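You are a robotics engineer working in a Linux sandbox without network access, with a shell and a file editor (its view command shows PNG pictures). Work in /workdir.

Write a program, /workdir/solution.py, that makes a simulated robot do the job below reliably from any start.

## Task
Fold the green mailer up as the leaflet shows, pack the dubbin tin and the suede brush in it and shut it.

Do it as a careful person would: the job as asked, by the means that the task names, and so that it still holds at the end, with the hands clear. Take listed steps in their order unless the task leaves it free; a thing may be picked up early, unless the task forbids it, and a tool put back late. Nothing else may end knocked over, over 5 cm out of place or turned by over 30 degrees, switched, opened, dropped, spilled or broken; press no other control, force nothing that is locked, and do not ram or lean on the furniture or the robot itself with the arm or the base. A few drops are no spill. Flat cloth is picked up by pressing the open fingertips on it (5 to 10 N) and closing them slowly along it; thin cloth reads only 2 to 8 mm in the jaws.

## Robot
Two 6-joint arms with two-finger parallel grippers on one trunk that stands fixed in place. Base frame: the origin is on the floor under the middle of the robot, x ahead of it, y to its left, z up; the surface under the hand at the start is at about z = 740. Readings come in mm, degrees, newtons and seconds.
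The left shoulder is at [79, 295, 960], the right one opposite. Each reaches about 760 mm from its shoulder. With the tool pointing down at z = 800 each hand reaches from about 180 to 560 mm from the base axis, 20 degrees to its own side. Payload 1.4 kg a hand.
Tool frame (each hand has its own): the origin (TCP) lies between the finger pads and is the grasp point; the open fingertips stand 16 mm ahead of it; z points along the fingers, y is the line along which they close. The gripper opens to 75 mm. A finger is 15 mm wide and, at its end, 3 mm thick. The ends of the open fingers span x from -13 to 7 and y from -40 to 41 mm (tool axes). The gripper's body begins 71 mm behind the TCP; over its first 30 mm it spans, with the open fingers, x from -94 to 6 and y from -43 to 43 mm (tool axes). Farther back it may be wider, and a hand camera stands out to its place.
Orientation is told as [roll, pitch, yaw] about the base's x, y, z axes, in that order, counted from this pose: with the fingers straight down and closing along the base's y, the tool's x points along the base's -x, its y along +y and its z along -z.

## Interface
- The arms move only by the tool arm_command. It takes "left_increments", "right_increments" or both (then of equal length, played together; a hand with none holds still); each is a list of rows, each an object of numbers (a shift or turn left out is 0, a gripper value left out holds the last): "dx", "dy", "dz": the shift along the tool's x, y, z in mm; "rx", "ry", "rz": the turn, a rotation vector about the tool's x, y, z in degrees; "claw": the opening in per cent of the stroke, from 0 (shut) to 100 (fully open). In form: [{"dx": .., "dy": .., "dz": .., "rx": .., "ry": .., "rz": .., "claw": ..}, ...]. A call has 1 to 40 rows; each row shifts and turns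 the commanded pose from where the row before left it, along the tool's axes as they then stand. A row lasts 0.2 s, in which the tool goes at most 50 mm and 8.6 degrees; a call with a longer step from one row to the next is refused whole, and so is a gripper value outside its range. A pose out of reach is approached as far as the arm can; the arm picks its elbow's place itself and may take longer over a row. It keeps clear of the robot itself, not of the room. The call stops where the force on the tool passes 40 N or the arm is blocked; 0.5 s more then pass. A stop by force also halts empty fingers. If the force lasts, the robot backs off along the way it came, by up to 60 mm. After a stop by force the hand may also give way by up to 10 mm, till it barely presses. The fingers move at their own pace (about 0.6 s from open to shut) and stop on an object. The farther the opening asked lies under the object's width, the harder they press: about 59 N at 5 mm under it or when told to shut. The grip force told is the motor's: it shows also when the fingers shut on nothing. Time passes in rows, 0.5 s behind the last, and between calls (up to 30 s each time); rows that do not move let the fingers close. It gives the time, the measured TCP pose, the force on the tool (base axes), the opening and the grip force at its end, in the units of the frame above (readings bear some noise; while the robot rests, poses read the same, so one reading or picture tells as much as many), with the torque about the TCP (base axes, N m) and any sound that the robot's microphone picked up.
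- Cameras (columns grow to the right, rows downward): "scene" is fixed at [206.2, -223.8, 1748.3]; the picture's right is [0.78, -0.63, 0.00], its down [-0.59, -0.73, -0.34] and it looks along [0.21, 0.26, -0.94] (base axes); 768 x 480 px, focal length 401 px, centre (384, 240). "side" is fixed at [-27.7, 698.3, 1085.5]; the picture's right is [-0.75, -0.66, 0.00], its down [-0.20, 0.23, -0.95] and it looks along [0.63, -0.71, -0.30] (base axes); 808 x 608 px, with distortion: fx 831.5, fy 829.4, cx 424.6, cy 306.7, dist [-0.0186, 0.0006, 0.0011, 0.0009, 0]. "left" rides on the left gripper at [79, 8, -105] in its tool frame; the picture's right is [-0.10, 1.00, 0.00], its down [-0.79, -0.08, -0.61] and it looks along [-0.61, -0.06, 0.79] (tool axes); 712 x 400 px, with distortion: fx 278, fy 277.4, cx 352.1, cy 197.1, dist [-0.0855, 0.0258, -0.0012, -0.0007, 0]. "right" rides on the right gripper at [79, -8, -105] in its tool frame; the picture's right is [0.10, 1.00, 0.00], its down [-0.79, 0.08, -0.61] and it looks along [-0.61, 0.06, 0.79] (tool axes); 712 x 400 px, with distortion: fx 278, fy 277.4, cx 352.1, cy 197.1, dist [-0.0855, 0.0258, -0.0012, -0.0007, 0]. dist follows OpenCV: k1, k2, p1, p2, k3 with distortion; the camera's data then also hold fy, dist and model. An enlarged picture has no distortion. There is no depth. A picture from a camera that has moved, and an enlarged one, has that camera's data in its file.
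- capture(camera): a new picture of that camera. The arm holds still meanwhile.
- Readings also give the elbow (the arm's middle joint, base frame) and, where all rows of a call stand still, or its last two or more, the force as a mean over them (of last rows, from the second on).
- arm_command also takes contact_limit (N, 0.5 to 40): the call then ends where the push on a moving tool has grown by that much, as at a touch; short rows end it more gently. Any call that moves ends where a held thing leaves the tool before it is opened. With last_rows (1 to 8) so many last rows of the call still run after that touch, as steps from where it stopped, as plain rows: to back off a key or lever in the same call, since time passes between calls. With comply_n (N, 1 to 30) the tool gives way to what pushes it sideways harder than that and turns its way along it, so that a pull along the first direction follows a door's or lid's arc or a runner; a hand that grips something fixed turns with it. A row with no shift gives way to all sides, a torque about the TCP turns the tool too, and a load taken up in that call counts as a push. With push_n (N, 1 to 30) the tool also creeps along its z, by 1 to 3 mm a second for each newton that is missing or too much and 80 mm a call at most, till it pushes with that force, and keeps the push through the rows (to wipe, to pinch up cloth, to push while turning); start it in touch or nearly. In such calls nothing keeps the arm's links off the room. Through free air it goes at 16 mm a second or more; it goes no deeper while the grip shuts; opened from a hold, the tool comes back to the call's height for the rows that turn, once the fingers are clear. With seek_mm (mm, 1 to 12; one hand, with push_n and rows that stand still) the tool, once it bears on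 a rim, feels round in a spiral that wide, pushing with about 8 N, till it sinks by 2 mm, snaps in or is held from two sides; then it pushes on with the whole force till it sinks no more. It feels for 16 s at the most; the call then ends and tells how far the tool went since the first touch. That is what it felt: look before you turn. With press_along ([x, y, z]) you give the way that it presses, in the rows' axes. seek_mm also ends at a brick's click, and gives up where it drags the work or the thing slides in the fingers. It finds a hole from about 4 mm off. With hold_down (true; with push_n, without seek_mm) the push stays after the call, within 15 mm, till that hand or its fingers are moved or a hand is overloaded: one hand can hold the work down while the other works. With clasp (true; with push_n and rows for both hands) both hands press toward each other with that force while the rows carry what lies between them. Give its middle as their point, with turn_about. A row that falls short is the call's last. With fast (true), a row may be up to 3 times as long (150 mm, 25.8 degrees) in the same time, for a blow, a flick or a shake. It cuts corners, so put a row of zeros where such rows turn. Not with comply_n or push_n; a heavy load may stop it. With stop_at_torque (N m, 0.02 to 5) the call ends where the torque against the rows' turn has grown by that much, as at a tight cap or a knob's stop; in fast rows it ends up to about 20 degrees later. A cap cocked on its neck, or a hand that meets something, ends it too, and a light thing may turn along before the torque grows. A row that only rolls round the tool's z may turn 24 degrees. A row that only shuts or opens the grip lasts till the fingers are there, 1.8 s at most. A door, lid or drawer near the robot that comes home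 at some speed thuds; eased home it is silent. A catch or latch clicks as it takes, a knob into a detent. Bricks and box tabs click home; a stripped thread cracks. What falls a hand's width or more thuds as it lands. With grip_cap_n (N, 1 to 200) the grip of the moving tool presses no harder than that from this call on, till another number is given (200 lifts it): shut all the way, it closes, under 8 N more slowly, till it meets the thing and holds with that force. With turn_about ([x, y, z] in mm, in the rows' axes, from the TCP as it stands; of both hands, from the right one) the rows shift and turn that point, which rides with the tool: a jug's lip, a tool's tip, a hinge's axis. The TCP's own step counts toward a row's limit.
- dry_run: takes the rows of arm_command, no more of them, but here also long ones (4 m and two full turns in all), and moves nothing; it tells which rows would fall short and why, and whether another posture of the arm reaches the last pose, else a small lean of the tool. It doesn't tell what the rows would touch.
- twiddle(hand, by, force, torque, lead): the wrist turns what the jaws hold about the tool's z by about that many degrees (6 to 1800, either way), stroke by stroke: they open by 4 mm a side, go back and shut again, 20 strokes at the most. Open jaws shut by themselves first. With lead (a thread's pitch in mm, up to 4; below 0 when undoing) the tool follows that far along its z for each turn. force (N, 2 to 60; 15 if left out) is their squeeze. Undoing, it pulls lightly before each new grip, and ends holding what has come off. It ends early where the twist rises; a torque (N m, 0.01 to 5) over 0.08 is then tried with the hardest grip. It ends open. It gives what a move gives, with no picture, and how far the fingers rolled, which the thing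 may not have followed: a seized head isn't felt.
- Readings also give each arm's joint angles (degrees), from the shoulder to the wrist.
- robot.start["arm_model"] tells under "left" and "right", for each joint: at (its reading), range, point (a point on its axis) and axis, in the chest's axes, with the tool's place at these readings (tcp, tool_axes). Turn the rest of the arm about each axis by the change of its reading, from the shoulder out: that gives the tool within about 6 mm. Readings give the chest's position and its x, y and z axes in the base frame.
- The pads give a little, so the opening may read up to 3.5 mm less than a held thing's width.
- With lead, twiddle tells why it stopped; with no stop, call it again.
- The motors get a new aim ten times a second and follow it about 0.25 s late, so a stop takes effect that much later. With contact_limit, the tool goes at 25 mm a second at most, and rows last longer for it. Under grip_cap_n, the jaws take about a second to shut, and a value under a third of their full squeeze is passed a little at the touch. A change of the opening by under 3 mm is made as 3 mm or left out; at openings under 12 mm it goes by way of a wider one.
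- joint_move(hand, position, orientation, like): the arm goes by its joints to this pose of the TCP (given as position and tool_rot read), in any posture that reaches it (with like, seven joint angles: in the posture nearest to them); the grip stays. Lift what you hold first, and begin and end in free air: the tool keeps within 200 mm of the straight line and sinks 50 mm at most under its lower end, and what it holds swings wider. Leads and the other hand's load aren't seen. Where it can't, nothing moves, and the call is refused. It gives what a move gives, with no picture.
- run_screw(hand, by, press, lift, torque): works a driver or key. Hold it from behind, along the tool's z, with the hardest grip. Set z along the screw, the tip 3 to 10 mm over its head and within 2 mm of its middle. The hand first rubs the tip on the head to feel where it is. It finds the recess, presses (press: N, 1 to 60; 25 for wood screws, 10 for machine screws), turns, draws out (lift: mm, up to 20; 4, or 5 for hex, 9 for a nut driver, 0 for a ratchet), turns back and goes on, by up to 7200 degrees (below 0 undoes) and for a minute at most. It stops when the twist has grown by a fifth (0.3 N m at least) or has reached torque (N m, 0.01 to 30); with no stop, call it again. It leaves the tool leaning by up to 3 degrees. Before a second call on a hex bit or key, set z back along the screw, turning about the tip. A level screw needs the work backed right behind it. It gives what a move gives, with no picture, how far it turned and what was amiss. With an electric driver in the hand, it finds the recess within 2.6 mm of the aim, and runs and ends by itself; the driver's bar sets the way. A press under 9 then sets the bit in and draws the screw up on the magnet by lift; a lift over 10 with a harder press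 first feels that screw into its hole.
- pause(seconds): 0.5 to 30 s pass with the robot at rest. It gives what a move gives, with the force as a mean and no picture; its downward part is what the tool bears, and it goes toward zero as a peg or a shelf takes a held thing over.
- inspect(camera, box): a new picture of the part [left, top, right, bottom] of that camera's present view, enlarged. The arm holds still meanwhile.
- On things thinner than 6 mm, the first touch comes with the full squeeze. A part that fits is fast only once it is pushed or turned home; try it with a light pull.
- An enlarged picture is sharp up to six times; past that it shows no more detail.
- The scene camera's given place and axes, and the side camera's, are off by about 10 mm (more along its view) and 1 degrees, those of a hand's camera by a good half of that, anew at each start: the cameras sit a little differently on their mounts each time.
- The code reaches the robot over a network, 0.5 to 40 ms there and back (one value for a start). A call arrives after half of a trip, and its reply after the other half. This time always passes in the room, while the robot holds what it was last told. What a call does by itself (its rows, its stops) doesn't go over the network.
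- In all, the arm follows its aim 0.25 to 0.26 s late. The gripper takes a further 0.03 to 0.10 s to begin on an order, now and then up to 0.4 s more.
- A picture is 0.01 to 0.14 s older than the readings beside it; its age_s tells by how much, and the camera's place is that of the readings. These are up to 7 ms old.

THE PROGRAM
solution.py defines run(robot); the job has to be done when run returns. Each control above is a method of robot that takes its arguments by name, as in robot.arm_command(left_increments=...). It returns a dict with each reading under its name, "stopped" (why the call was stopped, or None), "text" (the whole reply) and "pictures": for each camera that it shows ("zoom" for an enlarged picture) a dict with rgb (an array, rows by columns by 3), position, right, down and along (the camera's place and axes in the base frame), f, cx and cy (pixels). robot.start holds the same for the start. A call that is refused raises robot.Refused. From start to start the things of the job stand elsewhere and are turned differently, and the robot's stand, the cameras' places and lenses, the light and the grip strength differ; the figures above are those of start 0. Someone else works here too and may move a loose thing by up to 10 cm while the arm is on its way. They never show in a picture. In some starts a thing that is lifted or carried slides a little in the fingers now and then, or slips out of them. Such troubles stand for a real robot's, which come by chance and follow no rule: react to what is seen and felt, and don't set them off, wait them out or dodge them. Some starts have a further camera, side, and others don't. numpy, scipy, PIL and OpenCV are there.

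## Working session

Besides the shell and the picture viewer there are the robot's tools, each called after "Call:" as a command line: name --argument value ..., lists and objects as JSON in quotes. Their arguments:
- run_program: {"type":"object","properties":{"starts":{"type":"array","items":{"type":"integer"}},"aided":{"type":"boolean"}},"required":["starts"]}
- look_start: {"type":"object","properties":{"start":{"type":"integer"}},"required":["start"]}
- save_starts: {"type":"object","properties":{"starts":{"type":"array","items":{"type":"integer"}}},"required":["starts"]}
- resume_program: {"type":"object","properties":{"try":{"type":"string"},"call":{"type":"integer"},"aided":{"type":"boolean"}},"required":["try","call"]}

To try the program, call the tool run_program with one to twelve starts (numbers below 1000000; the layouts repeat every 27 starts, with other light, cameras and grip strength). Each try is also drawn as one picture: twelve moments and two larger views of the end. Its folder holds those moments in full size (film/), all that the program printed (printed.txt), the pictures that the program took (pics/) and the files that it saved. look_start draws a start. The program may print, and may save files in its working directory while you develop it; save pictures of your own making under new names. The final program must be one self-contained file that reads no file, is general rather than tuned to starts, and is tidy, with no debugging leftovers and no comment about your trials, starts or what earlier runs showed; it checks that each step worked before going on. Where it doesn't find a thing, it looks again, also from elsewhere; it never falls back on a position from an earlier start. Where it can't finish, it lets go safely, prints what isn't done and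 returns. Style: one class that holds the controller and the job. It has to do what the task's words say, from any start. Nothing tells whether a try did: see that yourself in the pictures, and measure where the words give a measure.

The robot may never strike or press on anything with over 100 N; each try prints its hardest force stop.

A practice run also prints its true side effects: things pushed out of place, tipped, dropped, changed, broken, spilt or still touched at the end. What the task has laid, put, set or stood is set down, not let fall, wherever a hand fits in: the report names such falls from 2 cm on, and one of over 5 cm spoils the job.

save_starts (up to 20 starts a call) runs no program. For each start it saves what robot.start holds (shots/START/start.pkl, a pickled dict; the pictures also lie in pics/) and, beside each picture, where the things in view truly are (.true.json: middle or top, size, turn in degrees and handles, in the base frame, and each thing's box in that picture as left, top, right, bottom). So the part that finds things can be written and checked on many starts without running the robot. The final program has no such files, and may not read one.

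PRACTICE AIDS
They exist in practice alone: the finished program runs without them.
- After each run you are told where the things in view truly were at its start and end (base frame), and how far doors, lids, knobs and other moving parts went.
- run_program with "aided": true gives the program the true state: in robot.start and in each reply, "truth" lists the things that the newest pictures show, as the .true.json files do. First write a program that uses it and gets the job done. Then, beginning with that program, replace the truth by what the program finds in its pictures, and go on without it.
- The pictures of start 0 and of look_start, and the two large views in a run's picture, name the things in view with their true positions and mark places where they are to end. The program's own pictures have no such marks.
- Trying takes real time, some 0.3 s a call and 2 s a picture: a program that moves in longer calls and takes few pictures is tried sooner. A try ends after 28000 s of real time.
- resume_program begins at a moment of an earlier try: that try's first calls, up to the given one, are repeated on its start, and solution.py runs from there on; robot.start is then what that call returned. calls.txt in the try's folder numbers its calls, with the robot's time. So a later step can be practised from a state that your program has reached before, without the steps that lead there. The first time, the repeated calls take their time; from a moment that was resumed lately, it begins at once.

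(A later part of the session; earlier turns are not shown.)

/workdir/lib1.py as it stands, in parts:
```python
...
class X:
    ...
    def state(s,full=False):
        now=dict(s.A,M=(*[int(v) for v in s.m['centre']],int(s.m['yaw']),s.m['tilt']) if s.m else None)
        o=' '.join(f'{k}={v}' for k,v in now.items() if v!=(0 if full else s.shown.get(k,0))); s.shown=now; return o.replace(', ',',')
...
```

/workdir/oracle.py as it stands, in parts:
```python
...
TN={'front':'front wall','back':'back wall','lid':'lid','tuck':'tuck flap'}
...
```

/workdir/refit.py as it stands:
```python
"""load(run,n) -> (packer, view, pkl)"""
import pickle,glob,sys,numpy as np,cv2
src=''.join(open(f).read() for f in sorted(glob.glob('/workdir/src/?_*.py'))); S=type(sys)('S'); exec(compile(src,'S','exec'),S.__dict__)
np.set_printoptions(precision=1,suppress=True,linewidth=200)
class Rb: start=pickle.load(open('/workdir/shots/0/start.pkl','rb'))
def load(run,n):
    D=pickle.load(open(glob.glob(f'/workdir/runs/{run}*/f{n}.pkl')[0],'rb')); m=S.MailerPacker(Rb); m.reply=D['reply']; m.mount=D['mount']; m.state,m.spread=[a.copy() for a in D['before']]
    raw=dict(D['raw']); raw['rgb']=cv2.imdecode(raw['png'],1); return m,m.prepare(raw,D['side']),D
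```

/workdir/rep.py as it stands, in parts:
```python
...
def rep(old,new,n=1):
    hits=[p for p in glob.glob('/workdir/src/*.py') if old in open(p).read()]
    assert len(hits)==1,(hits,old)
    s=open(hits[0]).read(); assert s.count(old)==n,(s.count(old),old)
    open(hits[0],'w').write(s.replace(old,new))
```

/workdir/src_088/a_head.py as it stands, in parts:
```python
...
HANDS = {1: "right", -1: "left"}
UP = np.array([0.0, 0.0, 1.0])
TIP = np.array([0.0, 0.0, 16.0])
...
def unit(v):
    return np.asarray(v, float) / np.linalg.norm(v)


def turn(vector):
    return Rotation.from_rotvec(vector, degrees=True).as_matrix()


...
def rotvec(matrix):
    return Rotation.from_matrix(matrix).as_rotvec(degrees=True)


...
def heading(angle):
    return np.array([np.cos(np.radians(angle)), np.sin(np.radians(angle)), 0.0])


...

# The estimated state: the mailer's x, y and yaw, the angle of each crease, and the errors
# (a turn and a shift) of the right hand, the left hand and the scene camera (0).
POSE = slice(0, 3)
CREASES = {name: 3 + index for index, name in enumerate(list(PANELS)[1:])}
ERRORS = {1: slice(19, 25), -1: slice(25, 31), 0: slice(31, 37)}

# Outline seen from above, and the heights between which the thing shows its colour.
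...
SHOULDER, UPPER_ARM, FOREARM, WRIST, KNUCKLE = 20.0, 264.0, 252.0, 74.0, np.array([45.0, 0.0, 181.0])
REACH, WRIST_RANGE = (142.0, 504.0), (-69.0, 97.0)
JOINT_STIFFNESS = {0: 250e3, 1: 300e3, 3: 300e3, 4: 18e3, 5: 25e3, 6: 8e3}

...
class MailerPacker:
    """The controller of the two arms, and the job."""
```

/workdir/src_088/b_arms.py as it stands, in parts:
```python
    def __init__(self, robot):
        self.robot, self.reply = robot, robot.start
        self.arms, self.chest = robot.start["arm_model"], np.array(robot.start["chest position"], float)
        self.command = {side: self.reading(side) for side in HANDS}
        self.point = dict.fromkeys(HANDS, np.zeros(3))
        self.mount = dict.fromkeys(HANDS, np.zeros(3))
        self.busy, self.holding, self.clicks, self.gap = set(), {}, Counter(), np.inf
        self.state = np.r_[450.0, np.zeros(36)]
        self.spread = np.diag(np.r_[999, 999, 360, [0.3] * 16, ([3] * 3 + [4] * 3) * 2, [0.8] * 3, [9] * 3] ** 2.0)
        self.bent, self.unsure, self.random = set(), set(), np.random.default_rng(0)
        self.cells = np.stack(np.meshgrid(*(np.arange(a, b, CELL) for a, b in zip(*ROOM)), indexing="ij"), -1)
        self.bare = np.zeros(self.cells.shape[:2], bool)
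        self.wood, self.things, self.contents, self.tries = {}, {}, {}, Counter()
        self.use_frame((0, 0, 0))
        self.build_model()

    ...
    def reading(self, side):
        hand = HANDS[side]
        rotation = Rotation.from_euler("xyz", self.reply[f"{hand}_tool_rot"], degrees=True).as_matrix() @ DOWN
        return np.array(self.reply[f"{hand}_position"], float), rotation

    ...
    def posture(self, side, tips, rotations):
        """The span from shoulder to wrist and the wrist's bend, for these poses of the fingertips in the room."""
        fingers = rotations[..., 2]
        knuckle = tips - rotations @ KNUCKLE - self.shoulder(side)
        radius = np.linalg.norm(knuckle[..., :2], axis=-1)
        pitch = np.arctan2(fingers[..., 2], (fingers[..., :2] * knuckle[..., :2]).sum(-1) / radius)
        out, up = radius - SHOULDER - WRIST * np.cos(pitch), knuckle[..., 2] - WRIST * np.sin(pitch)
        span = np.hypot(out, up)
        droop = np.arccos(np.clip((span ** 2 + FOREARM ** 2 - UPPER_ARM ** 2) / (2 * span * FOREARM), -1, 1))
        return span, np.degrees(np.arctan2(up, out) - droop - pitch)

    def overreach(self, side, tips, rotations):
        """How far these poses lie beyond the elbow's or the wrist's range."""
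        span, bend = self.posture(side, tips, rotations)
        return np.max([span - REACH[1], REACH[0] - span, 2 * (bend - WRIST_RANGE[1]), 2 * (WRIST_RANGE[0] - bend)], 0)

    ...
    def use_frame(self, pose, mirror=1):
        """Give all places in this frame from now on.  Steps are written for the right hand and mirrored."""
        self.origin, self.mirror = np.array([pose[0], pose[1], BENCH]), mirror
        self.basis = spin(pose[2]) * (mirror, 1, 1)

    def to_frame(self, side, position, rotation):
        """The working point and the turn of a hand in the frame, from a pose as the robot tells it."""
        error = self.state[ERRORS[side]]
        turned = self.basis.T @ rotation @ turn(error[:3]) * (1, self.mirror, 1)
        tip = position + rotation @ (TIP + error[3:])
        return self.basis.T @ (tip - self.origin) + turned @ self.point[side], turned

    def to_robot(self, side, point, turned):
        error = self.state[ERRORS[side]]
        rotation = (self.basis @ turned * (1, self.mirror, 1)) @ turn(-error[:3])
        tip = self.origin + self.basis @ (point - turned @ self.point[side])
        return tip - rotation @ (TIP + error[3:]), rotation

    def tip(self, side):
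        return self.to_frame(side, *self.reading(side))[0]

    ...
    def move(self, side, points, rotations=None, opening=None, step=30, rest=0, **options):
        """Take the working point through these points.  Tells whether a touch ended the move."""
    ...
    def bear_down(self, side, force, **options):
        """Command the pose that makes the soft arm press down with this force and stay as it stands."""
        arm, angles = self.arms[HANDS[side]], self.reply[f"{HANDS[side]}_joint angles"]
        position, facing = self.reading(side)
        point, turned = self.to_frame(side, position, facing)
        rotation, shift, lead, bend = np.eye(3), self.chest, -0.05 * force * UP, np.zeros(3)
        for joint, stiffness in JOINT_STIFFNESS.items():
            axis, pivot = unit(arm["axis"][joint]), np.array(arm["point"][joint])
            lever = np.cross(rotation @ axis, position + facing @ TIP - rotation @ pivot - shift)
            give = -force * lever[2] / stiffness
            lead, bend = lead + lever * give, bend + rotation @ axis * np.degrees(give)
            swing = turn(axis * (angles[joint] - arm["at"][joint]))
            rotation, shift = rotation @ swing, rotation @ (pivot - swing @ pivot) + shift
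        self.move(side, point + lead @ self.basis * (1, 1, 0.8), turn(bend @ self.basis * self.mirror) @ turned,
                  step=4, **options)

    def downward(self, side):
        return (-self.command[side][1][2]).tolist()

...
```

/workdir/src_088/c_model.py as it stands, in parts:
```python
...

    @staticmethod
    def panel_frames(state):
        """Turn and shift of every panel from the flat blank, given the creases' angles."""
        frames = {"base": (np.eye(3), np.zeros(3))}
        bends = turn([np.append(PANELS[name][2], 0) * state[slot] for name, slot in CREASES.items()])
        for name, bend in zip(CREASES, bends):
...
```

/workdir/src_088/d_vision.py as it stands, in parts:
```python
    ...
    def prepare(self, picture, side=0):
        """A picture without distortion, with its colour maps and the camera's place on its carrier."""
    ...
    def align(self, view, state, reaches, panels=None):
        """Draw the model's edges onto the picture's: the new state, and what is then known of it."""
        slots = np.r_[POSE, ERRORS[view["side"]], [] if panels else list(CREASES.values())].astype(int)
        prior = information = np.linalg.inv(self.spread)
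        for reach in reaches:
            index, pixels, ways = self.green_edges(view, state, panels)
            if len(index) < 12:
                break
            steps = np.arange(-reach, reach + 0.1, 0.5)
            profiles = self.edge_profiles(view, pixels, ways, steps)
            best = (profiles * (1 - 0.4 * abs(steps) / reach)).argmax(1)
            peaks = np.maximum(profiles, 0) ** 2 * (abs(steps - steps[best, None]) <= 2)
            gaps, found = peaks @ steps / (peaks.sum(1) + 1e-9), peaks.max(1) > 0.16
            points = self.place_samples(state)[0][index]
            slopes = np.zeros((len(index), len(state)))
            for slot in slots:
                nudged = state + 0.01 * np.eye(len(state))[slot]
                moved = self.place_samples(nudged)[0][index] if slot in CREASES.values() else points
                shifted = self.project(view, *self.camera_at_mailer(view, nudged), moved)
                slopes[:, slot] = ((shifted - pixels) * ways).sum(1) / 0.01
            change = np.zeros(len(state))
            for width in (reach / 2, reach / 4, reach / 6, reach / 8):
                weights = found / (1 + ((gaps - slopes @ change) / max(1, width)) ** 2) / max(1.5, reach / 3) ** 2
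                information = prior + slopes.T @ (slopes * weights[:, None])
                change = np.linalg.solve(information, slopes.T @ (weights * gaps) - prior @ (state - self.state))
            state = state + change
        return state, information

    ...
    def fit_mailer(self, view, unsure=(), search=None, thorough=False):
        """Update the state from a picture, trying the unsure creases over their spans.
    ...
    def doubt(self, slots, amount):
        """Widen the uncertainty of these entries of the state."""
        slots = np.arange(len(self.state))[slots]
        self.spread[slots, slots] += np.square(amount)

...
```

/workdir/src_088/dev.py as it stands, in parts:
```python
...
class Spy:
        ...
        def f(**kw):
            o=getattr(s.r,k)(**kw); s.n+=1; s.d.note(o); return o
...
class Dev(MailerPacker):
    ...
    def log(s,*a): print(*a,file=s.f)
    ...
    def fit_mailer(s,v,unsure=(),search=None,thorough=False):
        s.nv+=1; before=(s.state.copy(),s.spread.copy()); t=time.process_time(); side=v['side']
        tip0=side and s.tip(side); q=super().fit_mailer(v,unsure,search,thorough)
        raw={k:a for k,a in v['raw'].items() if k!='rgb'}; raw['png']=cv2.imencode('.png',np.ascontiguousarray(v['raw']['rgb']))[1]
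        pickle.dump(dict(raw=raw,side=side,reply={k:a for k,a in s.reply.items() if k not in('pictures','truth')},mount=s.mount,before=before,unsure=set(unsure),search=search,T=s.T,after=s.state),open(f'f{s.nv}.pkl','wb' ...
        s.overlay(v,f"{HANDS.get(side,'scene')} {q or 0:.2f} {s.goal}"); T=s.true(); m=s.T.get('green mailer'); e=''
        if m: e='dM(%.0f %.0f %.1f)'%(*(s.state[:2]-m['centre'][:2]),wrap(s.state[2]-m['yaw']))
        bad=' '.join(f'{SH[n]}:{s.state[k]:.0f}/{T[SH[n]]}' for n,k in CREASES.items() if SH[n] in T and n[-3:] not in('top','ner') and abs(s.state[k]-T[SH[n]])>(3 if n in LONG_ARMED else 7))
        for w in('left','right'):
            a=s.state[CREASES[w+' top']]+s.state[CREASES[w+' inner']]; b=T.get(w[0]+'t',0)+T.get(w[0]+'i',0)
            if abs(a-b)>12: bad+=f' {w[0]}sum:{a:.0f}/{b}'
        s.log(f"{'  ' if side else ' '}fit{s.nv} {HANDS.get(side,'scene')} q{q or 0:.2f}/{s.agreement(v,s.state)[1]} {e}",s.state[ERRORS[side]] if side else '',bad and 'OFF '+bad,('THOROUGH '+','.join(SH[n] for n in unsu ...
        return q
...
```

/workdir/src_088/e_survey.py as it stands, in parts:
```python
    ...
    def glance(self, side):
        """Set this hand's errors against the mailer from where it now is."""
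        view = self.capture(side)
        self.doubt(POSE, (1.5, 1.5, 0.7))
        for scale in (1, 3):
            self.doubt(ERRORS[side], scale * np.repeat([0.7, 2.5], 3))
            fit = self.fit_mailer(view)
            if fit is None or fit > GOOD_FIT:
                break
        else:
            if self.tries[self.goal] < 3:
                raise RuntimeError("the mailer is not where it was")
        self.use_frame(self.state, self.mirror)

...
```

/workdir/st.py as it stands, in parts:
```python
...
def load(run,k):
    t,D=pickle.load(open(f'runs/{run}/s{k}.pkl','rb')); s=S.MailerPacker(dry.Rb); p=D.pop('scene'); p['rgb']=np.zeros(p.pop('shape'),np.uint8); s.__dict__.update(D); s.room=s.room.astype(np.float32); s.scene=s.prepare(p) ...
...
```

```bash
cd /workdir; cat > oreg.py <<'E'
import pickle,numpy as np,collections
from oracle import *
O={**pickle.load(open('oracle088_0.pkl','rb')),**pickle.load(open('oracle088_1.pkl','rb'))}
g=collections.defaultdict(list)
def torques(m,side):
    arm,ang=m.arms[S.HANDS[side]],m.reply[f'{S.HANDS[side]}_joint angles']; R,sh=np.eye(3),m.chest; ax=[];pv=[]
    for j in range(7):
        a,p=S.unit(arm['axis'][j]),np.array(arm['point'][j]); ax.append(R@a); pv.append(R@p+sh)
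        sw=S.turn(a*(ang[j]-arm['at'][j])); R,sh=R@sw,R@(p-sw@p)+sh
    return np.array(ax),np.array(pv),ang
rows=[]
for k,o in sorted(O.items()):
    if o['oq']<.8 or o['ex']<70: continue
    D=pickle.load(open(f'runs/{k[0]}f{k[1]}.pkl','rb')); m=S.MailerPacker(__import__('refit').Rb); m.reply=D['reply']; side=o['side']; p,R=m.reading(side); gt=R.T@[0,0,-1]
    ax,pv,ang=torques(m,side)
    g[k[0],side].append((k[1],gt,o['state'][S.ERRORS[side]],np.array(ang),o['goal']))
pickle.dump(dict(g),open('oreg.pkl','wb'))
for key in [('088_start17/',1),('088_start17/',-1),('088_start4/',-1)]:
    print(key)
    for n,gt,e,ang,goal in sorted(g[key],key=lambda r:r[1][1]): print(n,'g %5.2f %5.2f'%tuple(gt[:2]),e,np.round(ang[4:]).astype(int),goal[:18])
E
python3 oreg.py
```

```text
('088_start17/', 1)
47 g  0.38 -0.74 [ 0.1  2.5  4.1  2.9 -3.9 12.1] [-20  46  22] raise the right wa
34 g  0.09 -0.66 [ 0.2  4.6  3.2 -3.8 -5.5  5.1] [17 54 26] fold the right ear
44 g  0.06 -0.60 [ 0.   3.6  3.8  3.7 -2.9  8.5] [26 57 25] square the walls f
98 g  0.38 -0.25 [  1.8   4.    0.5   6.  -12.5   4.9] [33 90 33] press the lid home
102 g  0.40 -0.24 [  1.7   4.5   0.3   5.3 -12.1   5.3] [32 90 32] press the lid home
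100 g  0.39 -0.24 [  1.7   4.5   0.2   5.4 -11.8   4.9] [32 90 32] press the lid home
18 g  0.09 -0.24 [ 2.   4.3  0.9 -1.8 -9.8  5.6] [48 80 30] lift the tuck flap
104 g  0.40 -0.24 [  1.9   4.7   0.2   4.2 -12.3   5.6] [32 91 32] press the lid home
53 g  0.50 -0.15 [ 0.9  6.3  0.2  8.4 -7.1  9.8] [20 93 22] roll the right wal
41 g  0.48 -0.05 [ 0.4  5.1  0.2 11.9 -8.5  9. ] [13 98 20] curl the right fla
72 g  0.56 -0.02 [-3.2  2.6  2.7  3.2  4.8  9.7] [ 40  60 -56] fold the right win
65 g  0.59  0.08 [ 0.3  4.3 -1.2 12.1 -7.2 13.5] [ 10 111  24] pack the brush
56 g  0.53  0.19 [-3.5  2.8  1.9 13.9  7.4  9.2] [ 26  68 -56] curl the left flap
36 g  0.52  0.23 [-4.5  3.   2.7 14.1  7.3  5.8] [ 22  68 -59] fold the left ears
59 g  0.49  0.26 [-4.5  2.8  1.  15.   5.8  9.6] [ 23  74 -54] raise the left wal
62 g  0.49  0.28 [-4.7  3.1  1.2 15.8  4.5  9.5] [ 20  75 -53] roll the left wall
82 g  0.43  0.29 [-5.5  2.   1.2 13.1  4.5  6.6] [ 57  74 -62] fold the left wing
('088_start17/', -1)
78 g  0.43 -0.21 [0.4 0.7 1.4 1.6 2.4 3.2] [ 55  74 -59] fold the right win
33 g  0.46 -0.19 [-0.4  0.4  0.8  4.   0.8 -0.9] [ 26  72 -58] fold the right ear
52 g  0.47 -0.19 [-0.2  0.7  1.1  6.  -0.3 -2.4] [ 26  72 -56] roll the right wal
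43 g  0.47 -0.19 [-0.4  0.5  1.1  5.6 -0.5 -2. ] [ 26  72 -57] square the walls f
46 g  0.47 -0.19 [-0.4  0.6  1.1  6.3 -0.8 -2.7] [ 26  72 -56] raise the right wa
40 g  0.46 -0.18 [-0.3  0.6  0.7  4.7  0.3 -1.5] [ 27  71 -59] curl the right fla
49 g  0.46 -0.18 [-0.3  0.6  1.1  6.  -0.6 -2.4] [ 27  71 -57] raise the right wa
85 g  0.41 -0.17 [ 0.4  0.6  1.   6.3  4.7 -3.4] [ 61  74 -58] turn the box sidew
74 g  0.42 -0.10 [0.4 0.6 0.6 3.8 5.8 0.6] [ 69  72 -58] fold the right win
31 g  0.41 -0.05 [-0.4 -0.1  0.7 -0.2  8.1  3.8] [ 59 105  29] turn the box to fa
7 g  0.39  0.01 [-0.5  0.7  0.2 -1.5  3.3  0.5] [25 90  1] turn the blank by 
16 g  0.38  0.01 [-0.8 -0.2  0.3 -0.4  5.2  2.3] [25 99 25] slide the blank be
69 g  0.57  0.02 [ 0.1  0.2  0.8 -1.7 11.9  2.3] [  4 104  23] pack the tin
19 g -0.01  0.14 [-0.5 -0.1 -0.   3.2  5.8  0.9] [58 82  3] lift the tuck flap
57 g  0.44  0.16 [-2.1  0.1  1.5 -1.7  6.6  0.9] [ 8 88 15] curl the left flap
63 g  0.44  0.19 [-0.1  0.7  0.8 -1.3  8.1  0.2] [20 89 22] roll the left wall
38 g -0.00  0.64 [-0.4 -0.1  0.5 -2.   4.8  0.1] [29 51 15] fold the left ears
('088_start4/', -1)
37 g  0.48 -0.27 [ 1.9  3.1 -4.7  8.1 -7.2  5.2] [ 24  68 -67] raise the right wa
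73 g  0.46 -0.27 [  2.5   1.8  -5.3   2.8 -12.8   7.4] [ 79  61 -92] turn the box to fa
53 g  0.48 -0.27 [ 1.8  3.1 -4.8  8.7 -6.1  5.3] [ 25  68 -66] roll the right wal
40 g  0.49 -0.27 [ 2.   3.1 -4.7  7.  -6.8  5.6] [ 24  68 -67] roll the right wal
34 g  0.48 -0.26 [ 2.1  3.  -4.6  7.1 -8.1  5.3] [ 25  68 -67] square the walls f
59 g  0.48 -0.26 [ 1.9  3.3 -4.6  7.7 -6.5  5.1] [ 25  69 -65] roll the right wal
56 g  0.48 -0.26 [ 1.8  3.1 -4.7  9.  -6.1  4.9] [ 24  69 -64] square the walls f
86 g  0.42 -0.26 [ 3.   2.5 -4.7  7.1 -4.1  5.6] [ 60  70 -73] turn the box sidew
30 g  0.48 -0.22 [ 1.8  3.  -4.8  6.2 -8.6  5.5] [ 29  66 -70] curl the right fla
23 g  0.49 -0.21 [ 2.   2.6 -4.6  5.7 -9.5  5.5] [ 29  65 -70] fold the right ear
81 g  0.45 -0.15 [ 1.8  2.5 -4.3  4.6 -7.1  7. ] [ 68  66 -72] fold the right win
83 g  0.53 -0.07 [ 2.2  1.9 -5.6  5.  -4.8  5.3] [ 41  60 -70] fold the left wing
6 g  0.45  0.01 [-3.   3.3 -3.5  5.4  5.1  6.3] [23 98 16] slide the blank be
63 g  0.50  0.08 [-1.7  3.6 -3.3  6.2  1.7  8.1] [ 6 90  9] curl the left flap
69 g  0.49  0.14 [-2.6  4.3 -3.8  4.7  2.8  7.2] [20 87 11] roll the left wall
8 g  0.07  0.25 [-2.2  3.2 -4.6  5.   0.3  3.5] [50 76  6] lift the tuck flap
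17 g  0.08  0.33 [-1.8  3.4 -4.4  4.1  5.3  1.4] [49 71  7] raise the back wal
27 g  0.09  0.60 [-1.4  2.5 -5.4  2.7  0.8  6.2] [33 53  5] fold the left ears
47 g  0.10  0.60 [-1.4  2.5 -5.8  1.7  1.5  5.3] [32 54  7] fold the left earsS:24: RuntimeWarning: invalid value encountered in divide
```

```bash
cd /workdir; cat > oreg2.py <<'E'
import pickle,numpy as np,collections
from oracle import *
import refit
from scipy.optimize import least_squares
g=pickle.load(open('oreg.pkl','rb')); m=S.MailerPacker(refit.Rb); JJ=[0,1,3,4,5,6]
def kin(side,ang):
    arm=m.arms[S.HANDS[side]]; R,sh=np.eye(3),m.chest; ax=[];pv=[]
    for j in range(7):
        if j==2: continue
        a,p=S.unit(arm['axis'][j]),np.array(arm['point'][j]); ax.append(R@a); pv.append(R@p+sh)
        sw=S.turn(a*(ang[j]-arm['at'][j])); R,sh=R@sw,R@(p-sw@p)+sh
    T=R@np.array(arm['tool_axes']).T; tip=R@arm['tcp']+sh+T@S.TIP; ax,pv=np.array(ax),np.array(pv)
    J=np.vstack([T.T@ax.T,T.T@np.radians(np.cross(ax,tip-pv)).T])
    com=tip+T@[-20,0,-110]; tq=(np.cross(com-pv,[0,0,-1])*ax).sum(1)/1000
    return J,tq
W=np.array([1/.5]*3+[1/2.5]*3)
data={k:[(kin(k[1],r[3]),r[2]) for r in v] for k,v in g.items() if len(v)>8}
def fit(feat,name,const=True,joint=True):
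    # per-run offsets + per-run constant tool error + global coefficients
    keys=list(data); nf=len(feat(*data[keys[0]][0][0]).T); A=[];b=[]
    for i,k in enumerate(keys):
        for (J,tq),e in data[k]:
            row=np.zeros((6,12*len(keys)+nf)); row[:,12*i:12*i+6]=J*joint; row[:,12*i+6:12*i+12]=np.eye(6)*const; row[:,12*len(keys):]=feat(J,tq); A.append(row*W[:,None]); b.append(e*W)
    A=np.vstack(A); b=np.concatenate(b); pr=np.r_[np.tile([1/1,1/1,1/1,1/3,1/3,1/3]+([1/.7]*3+[1/3]*3 if joint else [.1]*6),len(keys)],[.01]*nf]
    x=np.linalg.lstsq(np.vstack([A,np.diag(pr)]),np.r_[b,pr*0],rcond=None)[0]; r=(A@x-b).reshape(-1,6)/W
    np.set_printoptions(precision=2); X=x[:12*len(keys)].reshape(-1,12)
    print('%-22s'%name,'res',r.std(0),'coef',x[12*len(keys):]); print('     offs mean',X.mean(0)[:6],'sd',X.std(0)); return r,X
z=lambda J,tq:np.zeros((6,1))
fit(z,'tool const',joint=False); fit(z,'joint only',const=False); fit(z,'joint+const')
fit(lambda J,tq:J*tq,'+compliance'); fit(lambda J,tq:J*np.tanh(tq/.005),'+backlash'); r,X=fit(lambda J,tq:np.c_[J*tq,J*np.tanh(tq/.005)],'+both')
print(np.corrcoef(r.T))
E
python3 oreg2.py
```

```text
  File "/workdir/oreg2.py", line 24
    A=np.vstack(A); b=np.concatenate(b); pr=np.r_[np.tile([1/1,1/1,1/1,1/3,1/3,1/3]+([1/.7]*3+[1/3]*3 if joint else [.1]*6),len(keys)],[.01]*nf]
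                                                                                                                                     ^
SyntaxError: closing parenthesis ']' does not match opening parenthesis '('
```

```bash
cd /workdir; sed -i 's/pr=np.r_\[np.tile(\[1\/1,1\/1,1\/1,1\/3,1\/3,1\/3\]+(\[1\/.7\]\*3+\[1\/3\]\*3 if joint else \[.1\]\*6),len(keys)\],/pr=np.r_[np.tile([1,1,1,1\/3,1\/3,1\/3]+([1\/.7]*3+[1\/3]*3 if joint else [.1]*6),len(keys)),/' oreg2.py; python3 oreg2.py 2>&1 | tail -22
```

```text
tool const             res [1.21 0.7  0.62 2.79 3.41 2.05] coef [-0.]
     offs mean [-0.  0.  0.  0. -0.  0.] sd [0.   0.   0.   0.   0.   0.   0.77 1.7  2.36 3.17 2.82 3.66]
joint only             res [0.53 0.53 0.38 2.13 2.51 2.19] coef [-0.]
     offs mean [ 0.05  0.08  0.13  0.04  0.54 -0.11] sd [0.53 1.52 1.8  2.29 0.95 2.15 0.   0.   0.   0.   0.   0.  ]
joint+const            res [0.46 0.42 0.37 1.91 1.94 1.95] coef [-0.]
     offs mean [-0.1  -0.    0.24  0.05  0.5  -0.21] sd [0.48 0.9  1.35 2.24 0.8  2.03 0.43 0.51 0.14 1.19 1.63 3.17]
+compliance            res [0.46 0.42 0.35 1.88 1.93 1.94] coef [  0.    -0.76   1.77  -1.6    2.76 -17.76]
     offs mean [-0.1   0.2  -0.07 -0.03  0.47 -0.23] sd [0.48 0.91 1.37 2.26 0.8  2.03 0.43 0.49 0.14 1.19 1.59 3.15]
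+backlash              res [0.45 0.43 0.35 1.88 1.97 1.95] coef [-0.   -0.07  0.32 -0.01  0.15 -0.17]
     offs mean [-0.12 -0.    0.    0.03  0.41 -0.23] sd [0.48 0.91 1.36 2.26 0.79 2.03 0.44 0.49 0.14 1.2  1.68 3.19]
+both                  res [0.45 0.42 0.35 1.85 1.97 1.95] coef [ 0.   -1.32  2.33 -1.05 -1.09 -8.18 -0.    0.47 -0.26 -0.05  0.16 -0.1 ]
     offs mean [-0.09  0.   -0.    0.02  0.43 -0.22] sd [0.48 0.91 1.38 2.27 0.79 2.03 0.44 0.49 0.14 1.18 1.59 3.2 ]
[[ 1.   -0.09 -0.13  0.04  0.24 -0.07]
 [-0.09  1.    0.06 -0.29  0.04 -0.18]
 [-0.13  0.06  1.    0.12 -0.13 -0.  ]
 [ 0.04 -0.29  0.12  1.    0.01 -0.14]
 [ 0.24  0.04 -0.13  0.01  1.   -0.06]
 [-0.07 -0.18 -0.   -0.14 -0.06  1.  ]]
```

```bash
cd /workdir; cat >> oreg2.py <<'E'
r,X=fit(z,'joint+const'); print('const mean',X.mean(0)[6:]); print(np.corrcoef(X[:,6:].T))
Z=[]
for k,x in zip(data,X):
    L=open(f'runs/{k[0]}log.txt').read().split('\n'); h=S.HANDS[k[1]][0]; zs=collections.defaultdict(list); goal=''
    for l in L:
        if l[:1]=='#': goal=l.split('-> ')[-1]
        mm=re.match(r'  \[\d+\] '+h+r' (\S*touch) \(\S+ \S+ (\S+)\).*stopped',l)
        if mm: zs['pin' if 'pin' in mm[1] or 'hold' in mm[1] else goal[:4]].append(float(mm[2]))
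    mt=pickle.load(open(f'runs/{k[0]}f20.pkl','rb'))['mount'][k[1]]
    print(k,'const',x[6:],'mount',mt,{a:round(np.median(b),1) for a,b in zs.items() if a in('curl','rais')}); Z.append((x[11],np.median(zs['curl']) if zs['curl'] else np.nan,np.median(zs['rais']) if zs['rais'] else np.nan))
Z=np.array(Z); Z=Z[np.isfinite(Z).all(1)]; print(np.corrcoef(Z.T),Z.mean(0),Z.std(0))
E
python3 oreg2.py 2>&1 | tail -36 | sed 's/np.float64//g; s/088_start//'
```

```text
 [ 0.24  0.04 -0.13  0.01  1.   -0.06]
 [-0.07 -0.18 -0.   -0.14 -0.06  1.  ]]
joint+const            res [0.46 0.42 0.37 1.91 1.94 1.95] coef [-0.]
     offs mean [-0.1  -0.    0.24  0.05  0.5  -0.21] sd [0.48 0.9  1.35 2.24 0.8  2.03 0.43 0.51 0.14 1.19 1.63 3.17]
const mean [-0.07  0.02  0.01 -0.82  0.04  0.44]
[[ 1.    0.2  -0.01 -0.31  0.22 -0.02]
 [ 0.2   1.   -0.49 -0.26  0.35  0.71]
 [-0.01 -0.49  1.   -0.12 -0.65 -0.35]
 [-0.31 -0.26 -0.12  1.    0.03 -0.08]
 [ 0.22  0.35 -0.65  0.03  1.    0.45]
 [-0.02  0.71 -0.35 -0.08  0.45  1.  ]]
('0/', -1) const [ 0.61 -0.43  0.21 -2.22 -1.45 -1.72] mount [0.34 0.62 4.99] {'rais': (1.5), 'curl': (4.0)}
('0/', 1) const [ 0.06 -0.52  0.02 -0.45  1.84  4.23] mount [-2.96  0.25  2.35] {'curl': (-1.0), 'rais': (2.0)}
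('11/', -1) const [ 0.2   0.97 -0.11 -1.44  0.71  5.34] mount [ 2.02  3.55 -1.26] {'rais': (4.0)}
('11/', 1) const [-1.07 -0.92  0.01  3.03 -1.99 -4.71] mount [-2.34  2.55  2.29] {'curl': (4.0), 'rais': (3.0)}
('14/', 1) const [ 0.85 -0.03  0.09  1.26  0.11 -0.19] mount [-3.83 -5.06  3.74] {'curl': (2.0), 'rais': (2.0)}
('14/', -1) const [-0.09  0.63  0.21 -1.08 -0.68  3.09] mount [ 6.75 -3.44 -8.2 ] {'rais': (1.5), 'curl': (0.0)}
('17/', -1) const [ 0.12  0.05  0.08 -1.97 -0.33  0.48] mount [-2.32 -1.35 -2.69] {'curl': (2.0), 'rais': (2.0)}
('17/', 1) const [-0.84  0.62 -0.07 -0.86  1.07  7.12] mount [-0.29 -0.54  2.87] {'rais': (1.0), 'curl': (-5.0)}
('18/', -1) const [-0.48 -0.46  0.3  -0.77 -1.9   0.04] mount [-1.15 -3.76  5.57] {'rais': (1.5), 'curl': (2.5)}
('18/', 1) const [-0.37 -0.17 -0.09 -0.51  3.05  2.3 ] mount [-2.48 -3.04  6.1 ] {'curl': (2.0), 'rais': (4.0)}
('2/', 1) const [ 0.45  0.11 -0.18 -0.29  2.13 -0.66] mount [-6.11 -4.32  8.66] {'rais': (-0.5), 'curl': (1.0)}
('2/', np.int64(-1)) const [-0.19  0.36  0.02 -0.47 -0.76  2.98] mount [-2.15 -7.84 -1.61] {'curl': (1.0), 'rais': (3.0)}
('3/', -1) const [-0.24 -0.14  0.1  -0.2  -2.34 -0.06] mount [-8.81  1.03 -2.02] {'curl': (3.0), 'rais': (3.0)}
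('3/', 1) const [-0.18 -0.52  0.2  -1.15  0.59 -4.42] mount [10.76 -1.42 -5.38] {'rais': (-0.5), 'curl': (3.0)}
('4/', -1) const [-0.2   0.59 -0.19 -1.69  0.25  3.59] mount [ 2.82  1.96 -3.8 ] {'rais': (-1.0), 'curl': (-3.0)}
('4/', 1) const [-0.01  0.71 -0.23 -1.06  1.83  0.  ] mount [-4.47  2.56  1.89] {'curl': (1.0), 'rais': (2.0)}
('5/', -1) const [ 0.08  0.31  0.03 -1.99 -1.51  0.06] mount [ 1.51 -0.85 -4.64] {'curl': (2.0), 'rais': (2.0)}
('5/', 1) const [-0.04 -0.65 -0.05 -1.36  0.91 -1.99] mount [ 4.43  4.18 -5.02] {'rais': (1.5), 'curl': (2.0)}
('6/', -1) const [-0.08 -0.16 -0.04 -0.79 -1.2  -2.31] mount [ 2.21  4.03 -1.4 ] {'curl': (4.0), 'rais': (2.0)}
('6/', 1) const [-0.44  0.1  -0.1   0.02  0.83  1.11] mount [-5.76  2.82  8.74] {'rais': (3.0), 'curl': (1.5)}
('9/', 1) const [ 0.49  0.54 -0.12 -1.23  2.52  1.2 ] mount [ 3.71 -4.72  4.08] {'rais': (4.0), 'curl': (2.0)}
('9/', -1) const [-0.21 -0.58  0.17 -2.79 -2.84 -5.83] mount [ 5.2   1.93 -8.32] {'curl': (6.0), 'rais': (4.0)}
[[ 1.   -0.88 -0.11]
 [-0.88  1.    0.45]
 [-0.11  0.45  1.  ]] [0.21 1.62 1.95] [3.05 2.36 1.37]
```

```bash
cd /workdir; cat > ed.py <<'E'
from rep import rep
rep('''# The estimated state: the mailer's x, y and yaw, the angle of each crease, and the errors
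# (a turn and a shift) of the right hand, the left hand and the scene camera (0).''',
'''# The estimated state: the mailer's x, y and yaw, the angle of each crease, the errors of the
# arms' joint readings, and the errors (a turn and a shift) of the scene's (0) and the hands' cameras.''')
rep('''ERRORS = {1: slice(19, 25), -1: slice(25, 31), 0: slice(31, 37)}
''','''JOINTS = {1: slice(19, 25), -1: slice(25, 31)}
CAMERAS = {0: slice(31, 37), 1: slice(37, 43), -1: slice(43, 49)}
FIRST_DOUBT = np.r_[999, 999, 360, [0.3] * 16, [0.7, 1.3, 1.7, 2.5, 1.3, 2.5] * 2,
                    [0.8] * 3, [9] * 3, [0.5, 0.5, 0.5, 1.2, 1.2, 3] * 2]
JOINT_PLAY = np.array([0.1, 0.1, 0.15, 0.25, 0.25, 0.25])
''')
rep('JOINT_STIFFNESS = {0: 250e3, 1: 300e3, 3: 300e3, 4: 18e3, 5: 25e3, 6: 8e3}','JOINT_STIFFNESS = np.array([250e3, 300e3, 300e3, 18e3, 25e3, 8e3])')
rep('''        self.state = np.r_[450.0, np.zeros(36)]
        self.spread = np.diag(np.r_[999, 999, 360, [0.3] * 16, ([3] * 3 + [4] * 3) * 2, [0.8] * 3, [9] * 3] ** 2.0)
''','''        self.state, self.spread = np.r_[450.0, 0 * FIRST_DOUBT[1:]], np.diag(FIRST_DOUBT ** 2)
''')
rep('''        """The span from shoulder to wrist and the wrist's bend, for these poses of the fingertips in the room."""''',
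'''        """The span from shoulder to wrist, and the slopes of forearm and wrist, for these poses of the fingertips."""''')
rep('''        return span, np.degrees(np.arctan2(up, out) - droop - pitch)
''','''        return span, np.degrees(np.arctan2(up, out) - droop), np.degrees(pitch)

    def joints(self, side, tip, rotation):
        """The axis of each joint and a point on it, for this pose of the fingertips."""
        _, forearm, pitch = self.posture(side, tip, rotation)
        shoulder, knuckle = self.shoulder(side), tip - rotation @ KNUCKLE
        out = unit((knuckle - shoulder) * (1, 1, 0))
        across, plane = np.cross(UP, out), np.array([out, UP, 0 * UP])
        wrist = knuckle - WRIST * heading(pitch) @ plane
        elbow = wrist - FOREARM * heading(forearm) @ plane
        return (np.array([UP, across, across, across, heading(pitch + 90) @ plane, rotation[:, 2]]),
                np.array([shoulder, shoulder + SHOULDER * out, elbow, wrist, knuckle, knuckle]))

    def turn_joints(self, side, tip, rotation, angles):
        """The pose of the fingertips once the joints are turned by these angles."""
        axes, pivots = self.joints(side, tip, rotation)
        for swing, pivot in zip(turn(axes * angles[:, None])[::-1], pivots[::-1]):
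            tip, rotation = pivot + swing @ (tip - pivot), swing @ rotation
        return tip, rotation
''')
rep('''        span, bend = self.posture(side, tips, rotations)
''','''        span, forearm, pitch = self.posture(side, tips, rotations)
        bend = forearm - pitch
''')
rep('''        error = self.state[ERRORS[side]]
        turned = self.basis.T @ rotation @ turn(error[:3]) * (1, self.mirror, 1)
        tip = position + rotation @ (TIP + error[3:])
''','''        tip, rotation = self.turn_joints(side, position + rotation @ TIP, rotation, self.state[JOINTS[side]])
        turned = self.basis.T @ rotation * (1, self.mirror, 1)
''')
rep('''        error = self.state[ERRORS[side]]
        rotation = (self.basis @ turned * (1, self.mirror, 1)) @ turn(-error[:3])
        tip = self.origin + self.basis @ (point - turned @ self.point[side])
        return tip - rotation @ (TIP + error[3:]), rotation
''','''        tip = self.origin + self.basis @ (point - turned @ self.point[side])
        rotation = self.basis @ turned * (1, self.mirror, 1)
        tip, rotation = self.turn_joints(side, tip, rotation, -self.state[JOINTS[side]])
        return tip - rotation @ TIP, rotation
''')
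import re
s=open('src/b_arms.py').read(); a=s.index('        arm, angles = self.arms[HANDS[side]], self.reply'); b=s.index('    def downward')
rep(s[a:b],'''        position, facing = self.reading(side)
        point, turned = self.to_frame(side, position, facing)
        axes, pivots = self.joints(side, position + facing @ TIP, facing)
        levers = np.cross(axes, position + facing @ TIP - pivots)
        gives = -force * levers[:, 2] / JOINT_STIFFNESS
        lead, bend = gives @ levers - 0.05 * force * UP, np.degrees(gives) @ axes
        self.move(side, point + lead @ self.basis * (1, 1, 0.8), turn(bend @ self.basis * self.mirror) @ turned,
                  step=4, **options)

''')
rep('''    @staticmethod
    def camera(view, state):
        """Where the camera of this view is in the room."""
        (position, rotation), error = view["carrier"], state[ERRORS[view["side"]]]
''','''    def camera(self, view, state):
        """Where the camera of this view is in the room."""
        side, (position, rotation), error = view["side"], view["carrier"], state[CAMERAS[view["side"]]]
        if side:
            position, rotation = self.turn_joints(side, position, rotation, state[JOINTS[side]])
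''')
rep('''        slots = np.r_[POSE, ERRORS[view["side"]], [] if panels else list(CREASES.values())].astype(int)
''','''        creases = [] if panels else list(CREASES.values())
        slots = np.r_[POSE, JOINTS.get(view["side"], []), CAMERAS[view["side"]], creases].astype(int)
''')
rep("self.doubt(ERRORS[side], scale * np.repeat([0.7, 2.5], 3))","self.doubt(JOINTS[side], scale * JOINT_PLAY)")
rep("s.state[ERRORS[side]] if side else ''","s.state[JOINTS[side]] if side else ''")
E
python3 ed.py; cat > replay.py <<'E'
"""replay the fits of a run with the present model"""
import sys,glob,re,pickle,numpy as np,time
import refit; from refit import S
from oracle import TN
def replay(run,O,play=None,first=None,verbose=False):
    m=S.MailerPacker(refit.Rb); prev=None; out=[]; L=open(f'/workdir/runs/{run}log.txt').read().split('\n'); play=S.JOINT_PLAY if play is None else play
    if first is not None: m.spread=np.diag(first**2)
    goal=''; lastside=None
    for i,l in enumerate(L):
        if l[:1]=='#': goal=l.split('-> ')[-1]
        mm=re.match(r' +fit(\d+) (\w+) q([\d.]+)',l)
        if not mm: continue
        n=int(mm[1]); D=pickle.load(open(f'/workdir/runs/{run}f{n}.pkl','rb')); side=D['side']; again=bool(re.match(r' +fit',L[i-1])) and side==lastside; lastside=side
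        m.reply=D['reply']; m.mount=D['mount']; b,bs=D['before']
        if prev is not None:
            ch=abs(b[:19]-prev[:19])>1e-6
            if ch[:3].any(): m.doubt(S.POSE,(20,20,10))
            m.state[:19][ch]=b[:19][ch]
            d=np.diag(bs)[3:19]-np.diag(m.spread)[3:19]; m.doubt(slice(3,19),np.sqrt(np.where(d>3,d,0)))
        prev=D['after']
        raw=dict(D['raw']); raw['rgb']=S.cv2.imdecode(raw['png'],1); v=m.prepare(raw,side)
        if side:
            if again and q is not None and q>.6: continue
            m.doubt(S.POSE,(1.5,1.5,.7)); m.doubt(S.JOINTS[side],play*(3 if again else 1))
            m.use_frame(m.state); p0,R0=m.to_frame(side,*m.reading(side)); q=m.fit_mailer(v); m.use_frame(m.state); p1,R1=m.to_frame(side,*m.reading(side))
            # old model's tip, for the touch that follows
            pos,rot=m.reading(side); e=D['after'][19 if side==1 else 25:][:6]; zold=(pos+rot@(S.TIP+e[3:]))[2]-740; ro=rot@S.turn(e[:3]); touch=None
            for x in L[i+1:i+8]:
                t=re.match(r'  \[\d+\] '+S.HANDS[side][0]+r' (touch) \(\S+ \S+ (\S+)\).*stopped',x)
                if t and goal[:4] in('curl','rais') and 'front' not in goal:
                    touch=float(t[2])+p1[2]-zold
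                    if goal[:4]=='curl': rn=m.basis@R1; k=np.sign(rn[:,1]@m.basis[:,0]*side); touch+=37.5*k*(rn[2,1]-ro[2,1])
                    touch=(goal[:4],float(t[2]),touch); break
                if 'fit' in x: break
            out.append(dict(run=run,n=n,goal=goal,side=side,q=q or 0,q0=float(mm[3]),dp=p1-p0,dr=S.rotvec(R0.T@R1),touch=touch,again=again))
            if verbose: print(n,side,goal[:20],'q%.2f/%s'%(q or 0,mm[3]),p1-p0,S.rotvec(R0.T@R1),m.state[S.JOINTS[side]],m.state[S.CAMERAS[side]],touch or '')
        else:
            if n>1 and not again: m.doubt(S.POSE,(10,10,5))
            for k,nm in TN.items():
                if k in D['unsure']: m.state[S.CREASES[k]]=D['after'][S.CREASES[k]]
            m.state[:3]+=(D['after'][:3]-b[:3]) if n>1 else D['after'][:3]-m.state[:3]
            q=m.fit_mailer(v); T=D['T'].get('green mailer')
            if T: out.append(dict(run=run,n=n,side=0,dm=m.state[:2]-T['centre'][:2],dm0=D['after'][:2]-T['centre'][:2],q=q or 0))
    return out
def job(a): return replay(*a)
def report(R):
    G=[r for r in R if r['side'] and r['goal'] and not r['again']]; np.set_printoptions(precision=2)
    ok=[r for r in G if r['q']>.6]
    print('n',len(G),'q<.6: new',sum(r['q']<.6 for r in G),'old',sum(r['q0']<.6 for r in G),'meanq %.3f %.3f'%(np.mean([r['q'] for r in G]),np.mean([r['q0'] for r in G])),'innov',np.std([r['dp'] for r in ok],0),np.std([r['dr'] for r in ok],0))
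    for k in('curl','rais'):
        t=np.array([r['touch'][1:] for r in R if r['side'] and r['touch'] and r['touch'][0]==k]); print('  touch',k,len(t),'old/new mean',t.mean(0),'sd',t.std(0),end='')
    M=[r for r in R if not r['side'] and r['n']>5]; print('  dM',np.sqrt(np.mean([r['dm']**2 for r in M],0)),'old',np.sqrt(np.mean([r['dm0']**2 for r in M],0)))
if __name__=='__main__':
    from multiprocessing import Pool
    runs=[f.split('/')[-2]+'/' for f in sorted(glob.glob('/workdir/runs/088*/log.txt'))]
    for sc in map(float,sys.argv[1:]):
        with Pool(2) as P: R=sum(P.map(job,[(r,None,S.JOINT_PLAY*sc) for r in runs]),[])
        print('scale',sc); report(R); pickle.dump(R,open(f'replay{sc}.pkl','wb'))
E
export OMP_NUM_THREADS=1 OPENBLAS_NUM_THREADS=1; python3 - <<'E'
from refit import *
m=S.MailerPacker(Rb); m.state[19:31]=[.5,2,-3,4,1,3]*2
for side in (1,-1):
    p,R=m.to_frame(side,*m.reading(side)); p2,R2=m.to_robot(side,p,R); print(p2-m.reading(side)[0],S.rotvec(R2.T@m.reading(side)[1]), m.joints(side,m.reading(side)[0]+m.reading(side)[1]@S.TIP,m.reading(side)[1])[1][2], Rb.start[S.HANDS[side]+'_elbow'])
E
time python3 replay.py 1
```

```text
[0. 0. 0.] [-0. -0.  0.] [ 108.7 -319.2 1221.9] [106.8, -318.8, 1222.0]
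[-0.  0.  0.] [-0.  0. -0.] [ 135.   279.7 1217.5] [133.8, 280.0, 1217.9]
scale 1.0
n 538 q<.6: new 27 old 33 meanq 0.827 0.821 innov [2.07 2.38 1.13] [0.32 0.32 0.4 ]
  touch curl 24 old/new mean [1.75 1.09] sd [2.28 1.19]  touch rais 25 old/new mean [2.64 1.39] sd [1.13 0.9 ]  dM [19.16 48.77] old [17.36 45.08]
real	1m55.410s
user	3m32.416s
sys	0m1.708s
```

```bash
cd /workdir; sed -i "s/np.sqrt(np.mean(\[r\['dm'\]\*\*2 for r in M\],0)),'old',np.sqrt(np.mean(\[r\['dm0'\]\*\*2 for r in M\],0))/np.median([abs(r['dm']) for r in M],0),'old',np.median([abs(r['dm0']) for r in M],0)/" replay.py; export OMP_NUM_THREADS=1 OPENBLAS_NUM_THREADS=1; python3 replay.py 0.4 2 2>&1 | grep -v Warn; python3 - <<'E'
import pickle,numpy as np
np.set_printoptions(precision=1,suppress=True)
R=pickle.load(open('replay1.0.pkl','rb'))
for r in R:
    if r['side'] and r['goal'] and not r['again'] and (r['q']<.6 or np.linalg.norm(r['dp'])>10): print(r['run'][9:],r['n'],r['side'],r['goal'][:24],'%.2f %.2f'%(r['q'],r['q0']),r['dp'],r['dr'])
E
```

```text
scale 0.4
n 538 q<.6: new 28 old 33 meanq 0.824 0.821 innov [2.65 2.91 0.93] [0.28 0.35 0.57]
  touch curl 24 old/new mean [1.75 0.91] sd [2.28 1.27]  touch rais 25 old/new mean [2.64 0.99] sd [1.13 1.01]  dM [5.42 4.44] old [0.93 3.15]
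scale 2.0
n 538 q<.6: new 26 old 33 meanq 0.829 0.821 innov [2.59 2.88 1.42] [0.42 0.46 0.55]
  touch curl 24 old/new mean [1.75 1.05] sd [2.28 1.35]  touch rais 25 old/new mean [2.64 1.64] sd [1.13 0.86]  dM [6.21 3.85] old [0.93 3.15]
0/ 23 1 raise the back wall 0.00 0.00 [0. 0. 0.] [0. 0. 0.]
0/ 81 -1 turn the box to face the 0.59 0.62 [0. 0. 0.] [0. 0. 0.]
0/ 94 1 press the lid home 0.58 0.58 [0. 0. 0.] [0. 0. 0.]
0/ 99 1 close the lid 0.51 0.53 [0. 0. 0.] [0. 0. 0.]
11/ 7 -1 turn the blank by up to  0.85 0.86 [ 8.1  6.2 -2.5] [-1.2  0.2 -0.4]
14/ 25 1 raise the back wall 0.00 0.92 [0. 0. 0.] [0. 0. 0.]
17/ 18 1 lift the tuck flap 0.81 0.81 [12.5 -4.2  1.1] [ 0.1 -1.2  0.4]
17/ 28 -1 raise the back wall 0.00 0.00 [0. 0. 0.] [0. 0. 0.]
18/ 20 1 raise the back wall 0.00 0.00 [0. 0. 0.] [0. 0. 0.]
2/ 29 -1 raise the back wall 0.00 0.00 [0. 0. 0.] [0. 0. 0.]
20/ 31 -1 raise the back wall 0.00 0.48 [0. 0. 0.] [0. 0. 0.]
20/ 35 -1 raise the back wall 0.00 0.00 [0. 0. 0.] [0. 0. 0.]
20/ 41 -1 raise the back wall 0.39 0.66 [0. 0. 0.] [0. 0. 0.]
3/ 10 -1 turn the blank by up to  0.00 0.00 [0. 0. 0.] [0. 0. 0.]
3/ 24 -1 raise the back wall 0.00 0.00 [0. 0. 0.] [0. 0. 0.]
4/ 18 1 raise the back wall 0.00 0.00 [0. 0. 0.] [0. 0. 0.]
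5/ 13 1 turn the blank by up to  1.00 1.00 [ -7.7 -12.6  -3.3] [1.4 0.2 0. ]
5/ 27 -1 raise the back wall 0.00 0.00 [0. 0. 0.] [0. 0. 0.]
5/ 69 -1 roll the left wall in 0.43 0.51 [0. 0. 0.] [0. 0. 0.]
5/ 74 -1 roll the left wall in 0.47 0.52 [0. 0. 0.] [0. 0. 0.]
6/ 11 1 turn the blank by up to  1.00 1.00 [-11.    6.5   0.4] [-1.1 -0.  -1.1]
6/ 13 1 slide the blank between  0.83 0.83 [ 2.6 -9.7 -1.7] [ 0.2  1.1 -0.6]
6/ 27 -1 raise the back wall 0.00 0.00 [0. 0. 0.] [0. 0. 0.]
6/ 72 1 fold the right wing 0.55 0.62 [0. 0. 0.] [0. 0. 0.]
9/ 14 -1 slide the blank between  0.58 0.50 [0. 0. 0.] [0. 0. 0.]
9/ 21 -1 break the walls' creases 0.58 0.59 [0. 0. 0.] [0. 0. 0.]
9/ 55 1 raise the right wall 0.48 0.50 [0. 0. 0.] [0. 0. 0.]
9/ 59 1 raise the right wall 0.52 0.52 [0. 0. 0.] [0. 0. 0.]
9/ 63 1 raise the right wall 0.50 0.51 [0. 0. 0.] [0. 0. 0.]
9/ 67 1 raise the right wall 0.52 0.53 [0. 0. 0.] [0. 0. 0.]
9/ 81 -1 roll the left wall in 0.57 0.57 [0. 0. 0.] [0. 0. 0.]
9/ 85 -1 roll the left wall in 0.59 0.62 [0. 0. 0.] [0. 0. 0.]
```

```bash
cd /workdir; python3 - <<'E'
import pickle,numpy as np,collections
np.set_printoptions(precision=0,suppress=True,linewidth=200)
R=pickle.load(open('replay1.0.pkl','rb')); g=collections.defaultdict(list)
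for r in R:
    if not r['side']: g[r['run']].append(r)
for k,a in g.items(): print(k[9:],' '.join('%d:(%d,%d|%d,%d)'%(r['n'],*r['dm'],*r['dm0']) for r in a[1:4]+a[5:30:5]))
E
```

```text
0/ 2:(24,15|19,-9) 5:(7,2|0,0) 6:(6,1|0,0) 10:(9,0|1,0) 24:(4,0|1,5) 34:(3,-2|-1,4) 47:(4,-1|-1,5) 60:(4,0|0,6)
11/ 2:(-10,37|-14,-7) 5:(-1,12|-2,-8) 6:(-1,12|-2,-8) 9:(3,9|-3,-7) 21:(0,13|-5,-9) 33:(0,17|-2,-12) 46:(1,17|0,-10) 57:(147,413|143,383)
14/ 2:(-12,-16|-12,-16) 5:(-10,8|-2,-1) 6:(-9,8|-2,-1) 9:(-7,7|-3,-2) 20:(-6,2|-3,-1) 34:(-5,2|-2,-1) 49:(-2,1|0,-1) 60:(-3,2|0,0)
17/ 2:(13,-2|9,-4) 5:(-5,-2|1,5) 6:(-5,-2|1,5) 10:(-6,-2|0,4) 17:(-5,-2|0,3) 30:(-5,0|0,6) 45:(-5,-2|0,6) 58:(-5,-3|0,6)
18/ 2:(-9,-12|-8,-11) 5:(-1,0|-4,0) 6:(-1,0|-4,0) 9:(0,1|-1,0) 22:(-3,-2|-1,4) 36:(0,-3|0,3) 51:(0,-2|0,4) 62:(1,-2|0,4)
2/ 2:(7,4|7,4) 5:(-8,-6|-1,0) 6:(-8,-6|-2,0) 8:(-9,-6|-2,0) 16:(-13,-4|-6,-3) 30:(-12,2|-5,-1) 42:(-10,3|-3,-1) 57:(-9,3|-2,0)
20/ 2:(15,3|15,3) 5:(3,-7|-1,0) 6:(3,-7|-1,0) 8:(2,-6|-1,0) 16:(7,-5|3,1) 29:(9,-6|1,2) 42:(8,-3|2,4)
3/ 2:(14,-4|14,-4) 5:(11,8|0,-3) 6:(11,7|0,-3) 9:(12,3|0,-3) 22:(9,4|0,-4) 32:(10,3|0,-2) 43:(11,5|0,0) 56:(14,7|1,-1)
4/ 2:(-11,-18|-11,-18) 5:(-20,1|-4,-3) 7:(-17,0|-4,-3) 13:(-16,0|-4,-3) 25:(-14,2|-3,-5) 36:(-11,4|-2,-3) 48:(-8,3|0,-3) 61:(-8,3|0,-3)
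5/ 2:(16,-35|-3,3) 5:(1,-1|-2,0) 6:(0,-1|-2,0) 8:(0,-1|-3,0) 16:(3,-11|-2,-2) 29:(0,-6|-2,0) 39:(-1,-6|-2,0) 52:(0,-5|-1,0)
6/ 2:(32,40|4,11) 5:(5,3|-1,1) 6:(4,2|-2,1) 8:(4,2|-2,1) 20:(0,3|-2,0) 30:(-1,5|-2,0) 39:(1,2|-1,0) 52:(1,0|0,0)
9/ 2:(20,-9|8,-6) 5:(7,-2|-1,3) 6:(6,-2|-1,2) 8:(5,-2|-1,2) 19:(9,-4|2,2) 33:(6,-4|2,5) 44:(7,-5|0,6) 61:(8,-6|0,5)
```

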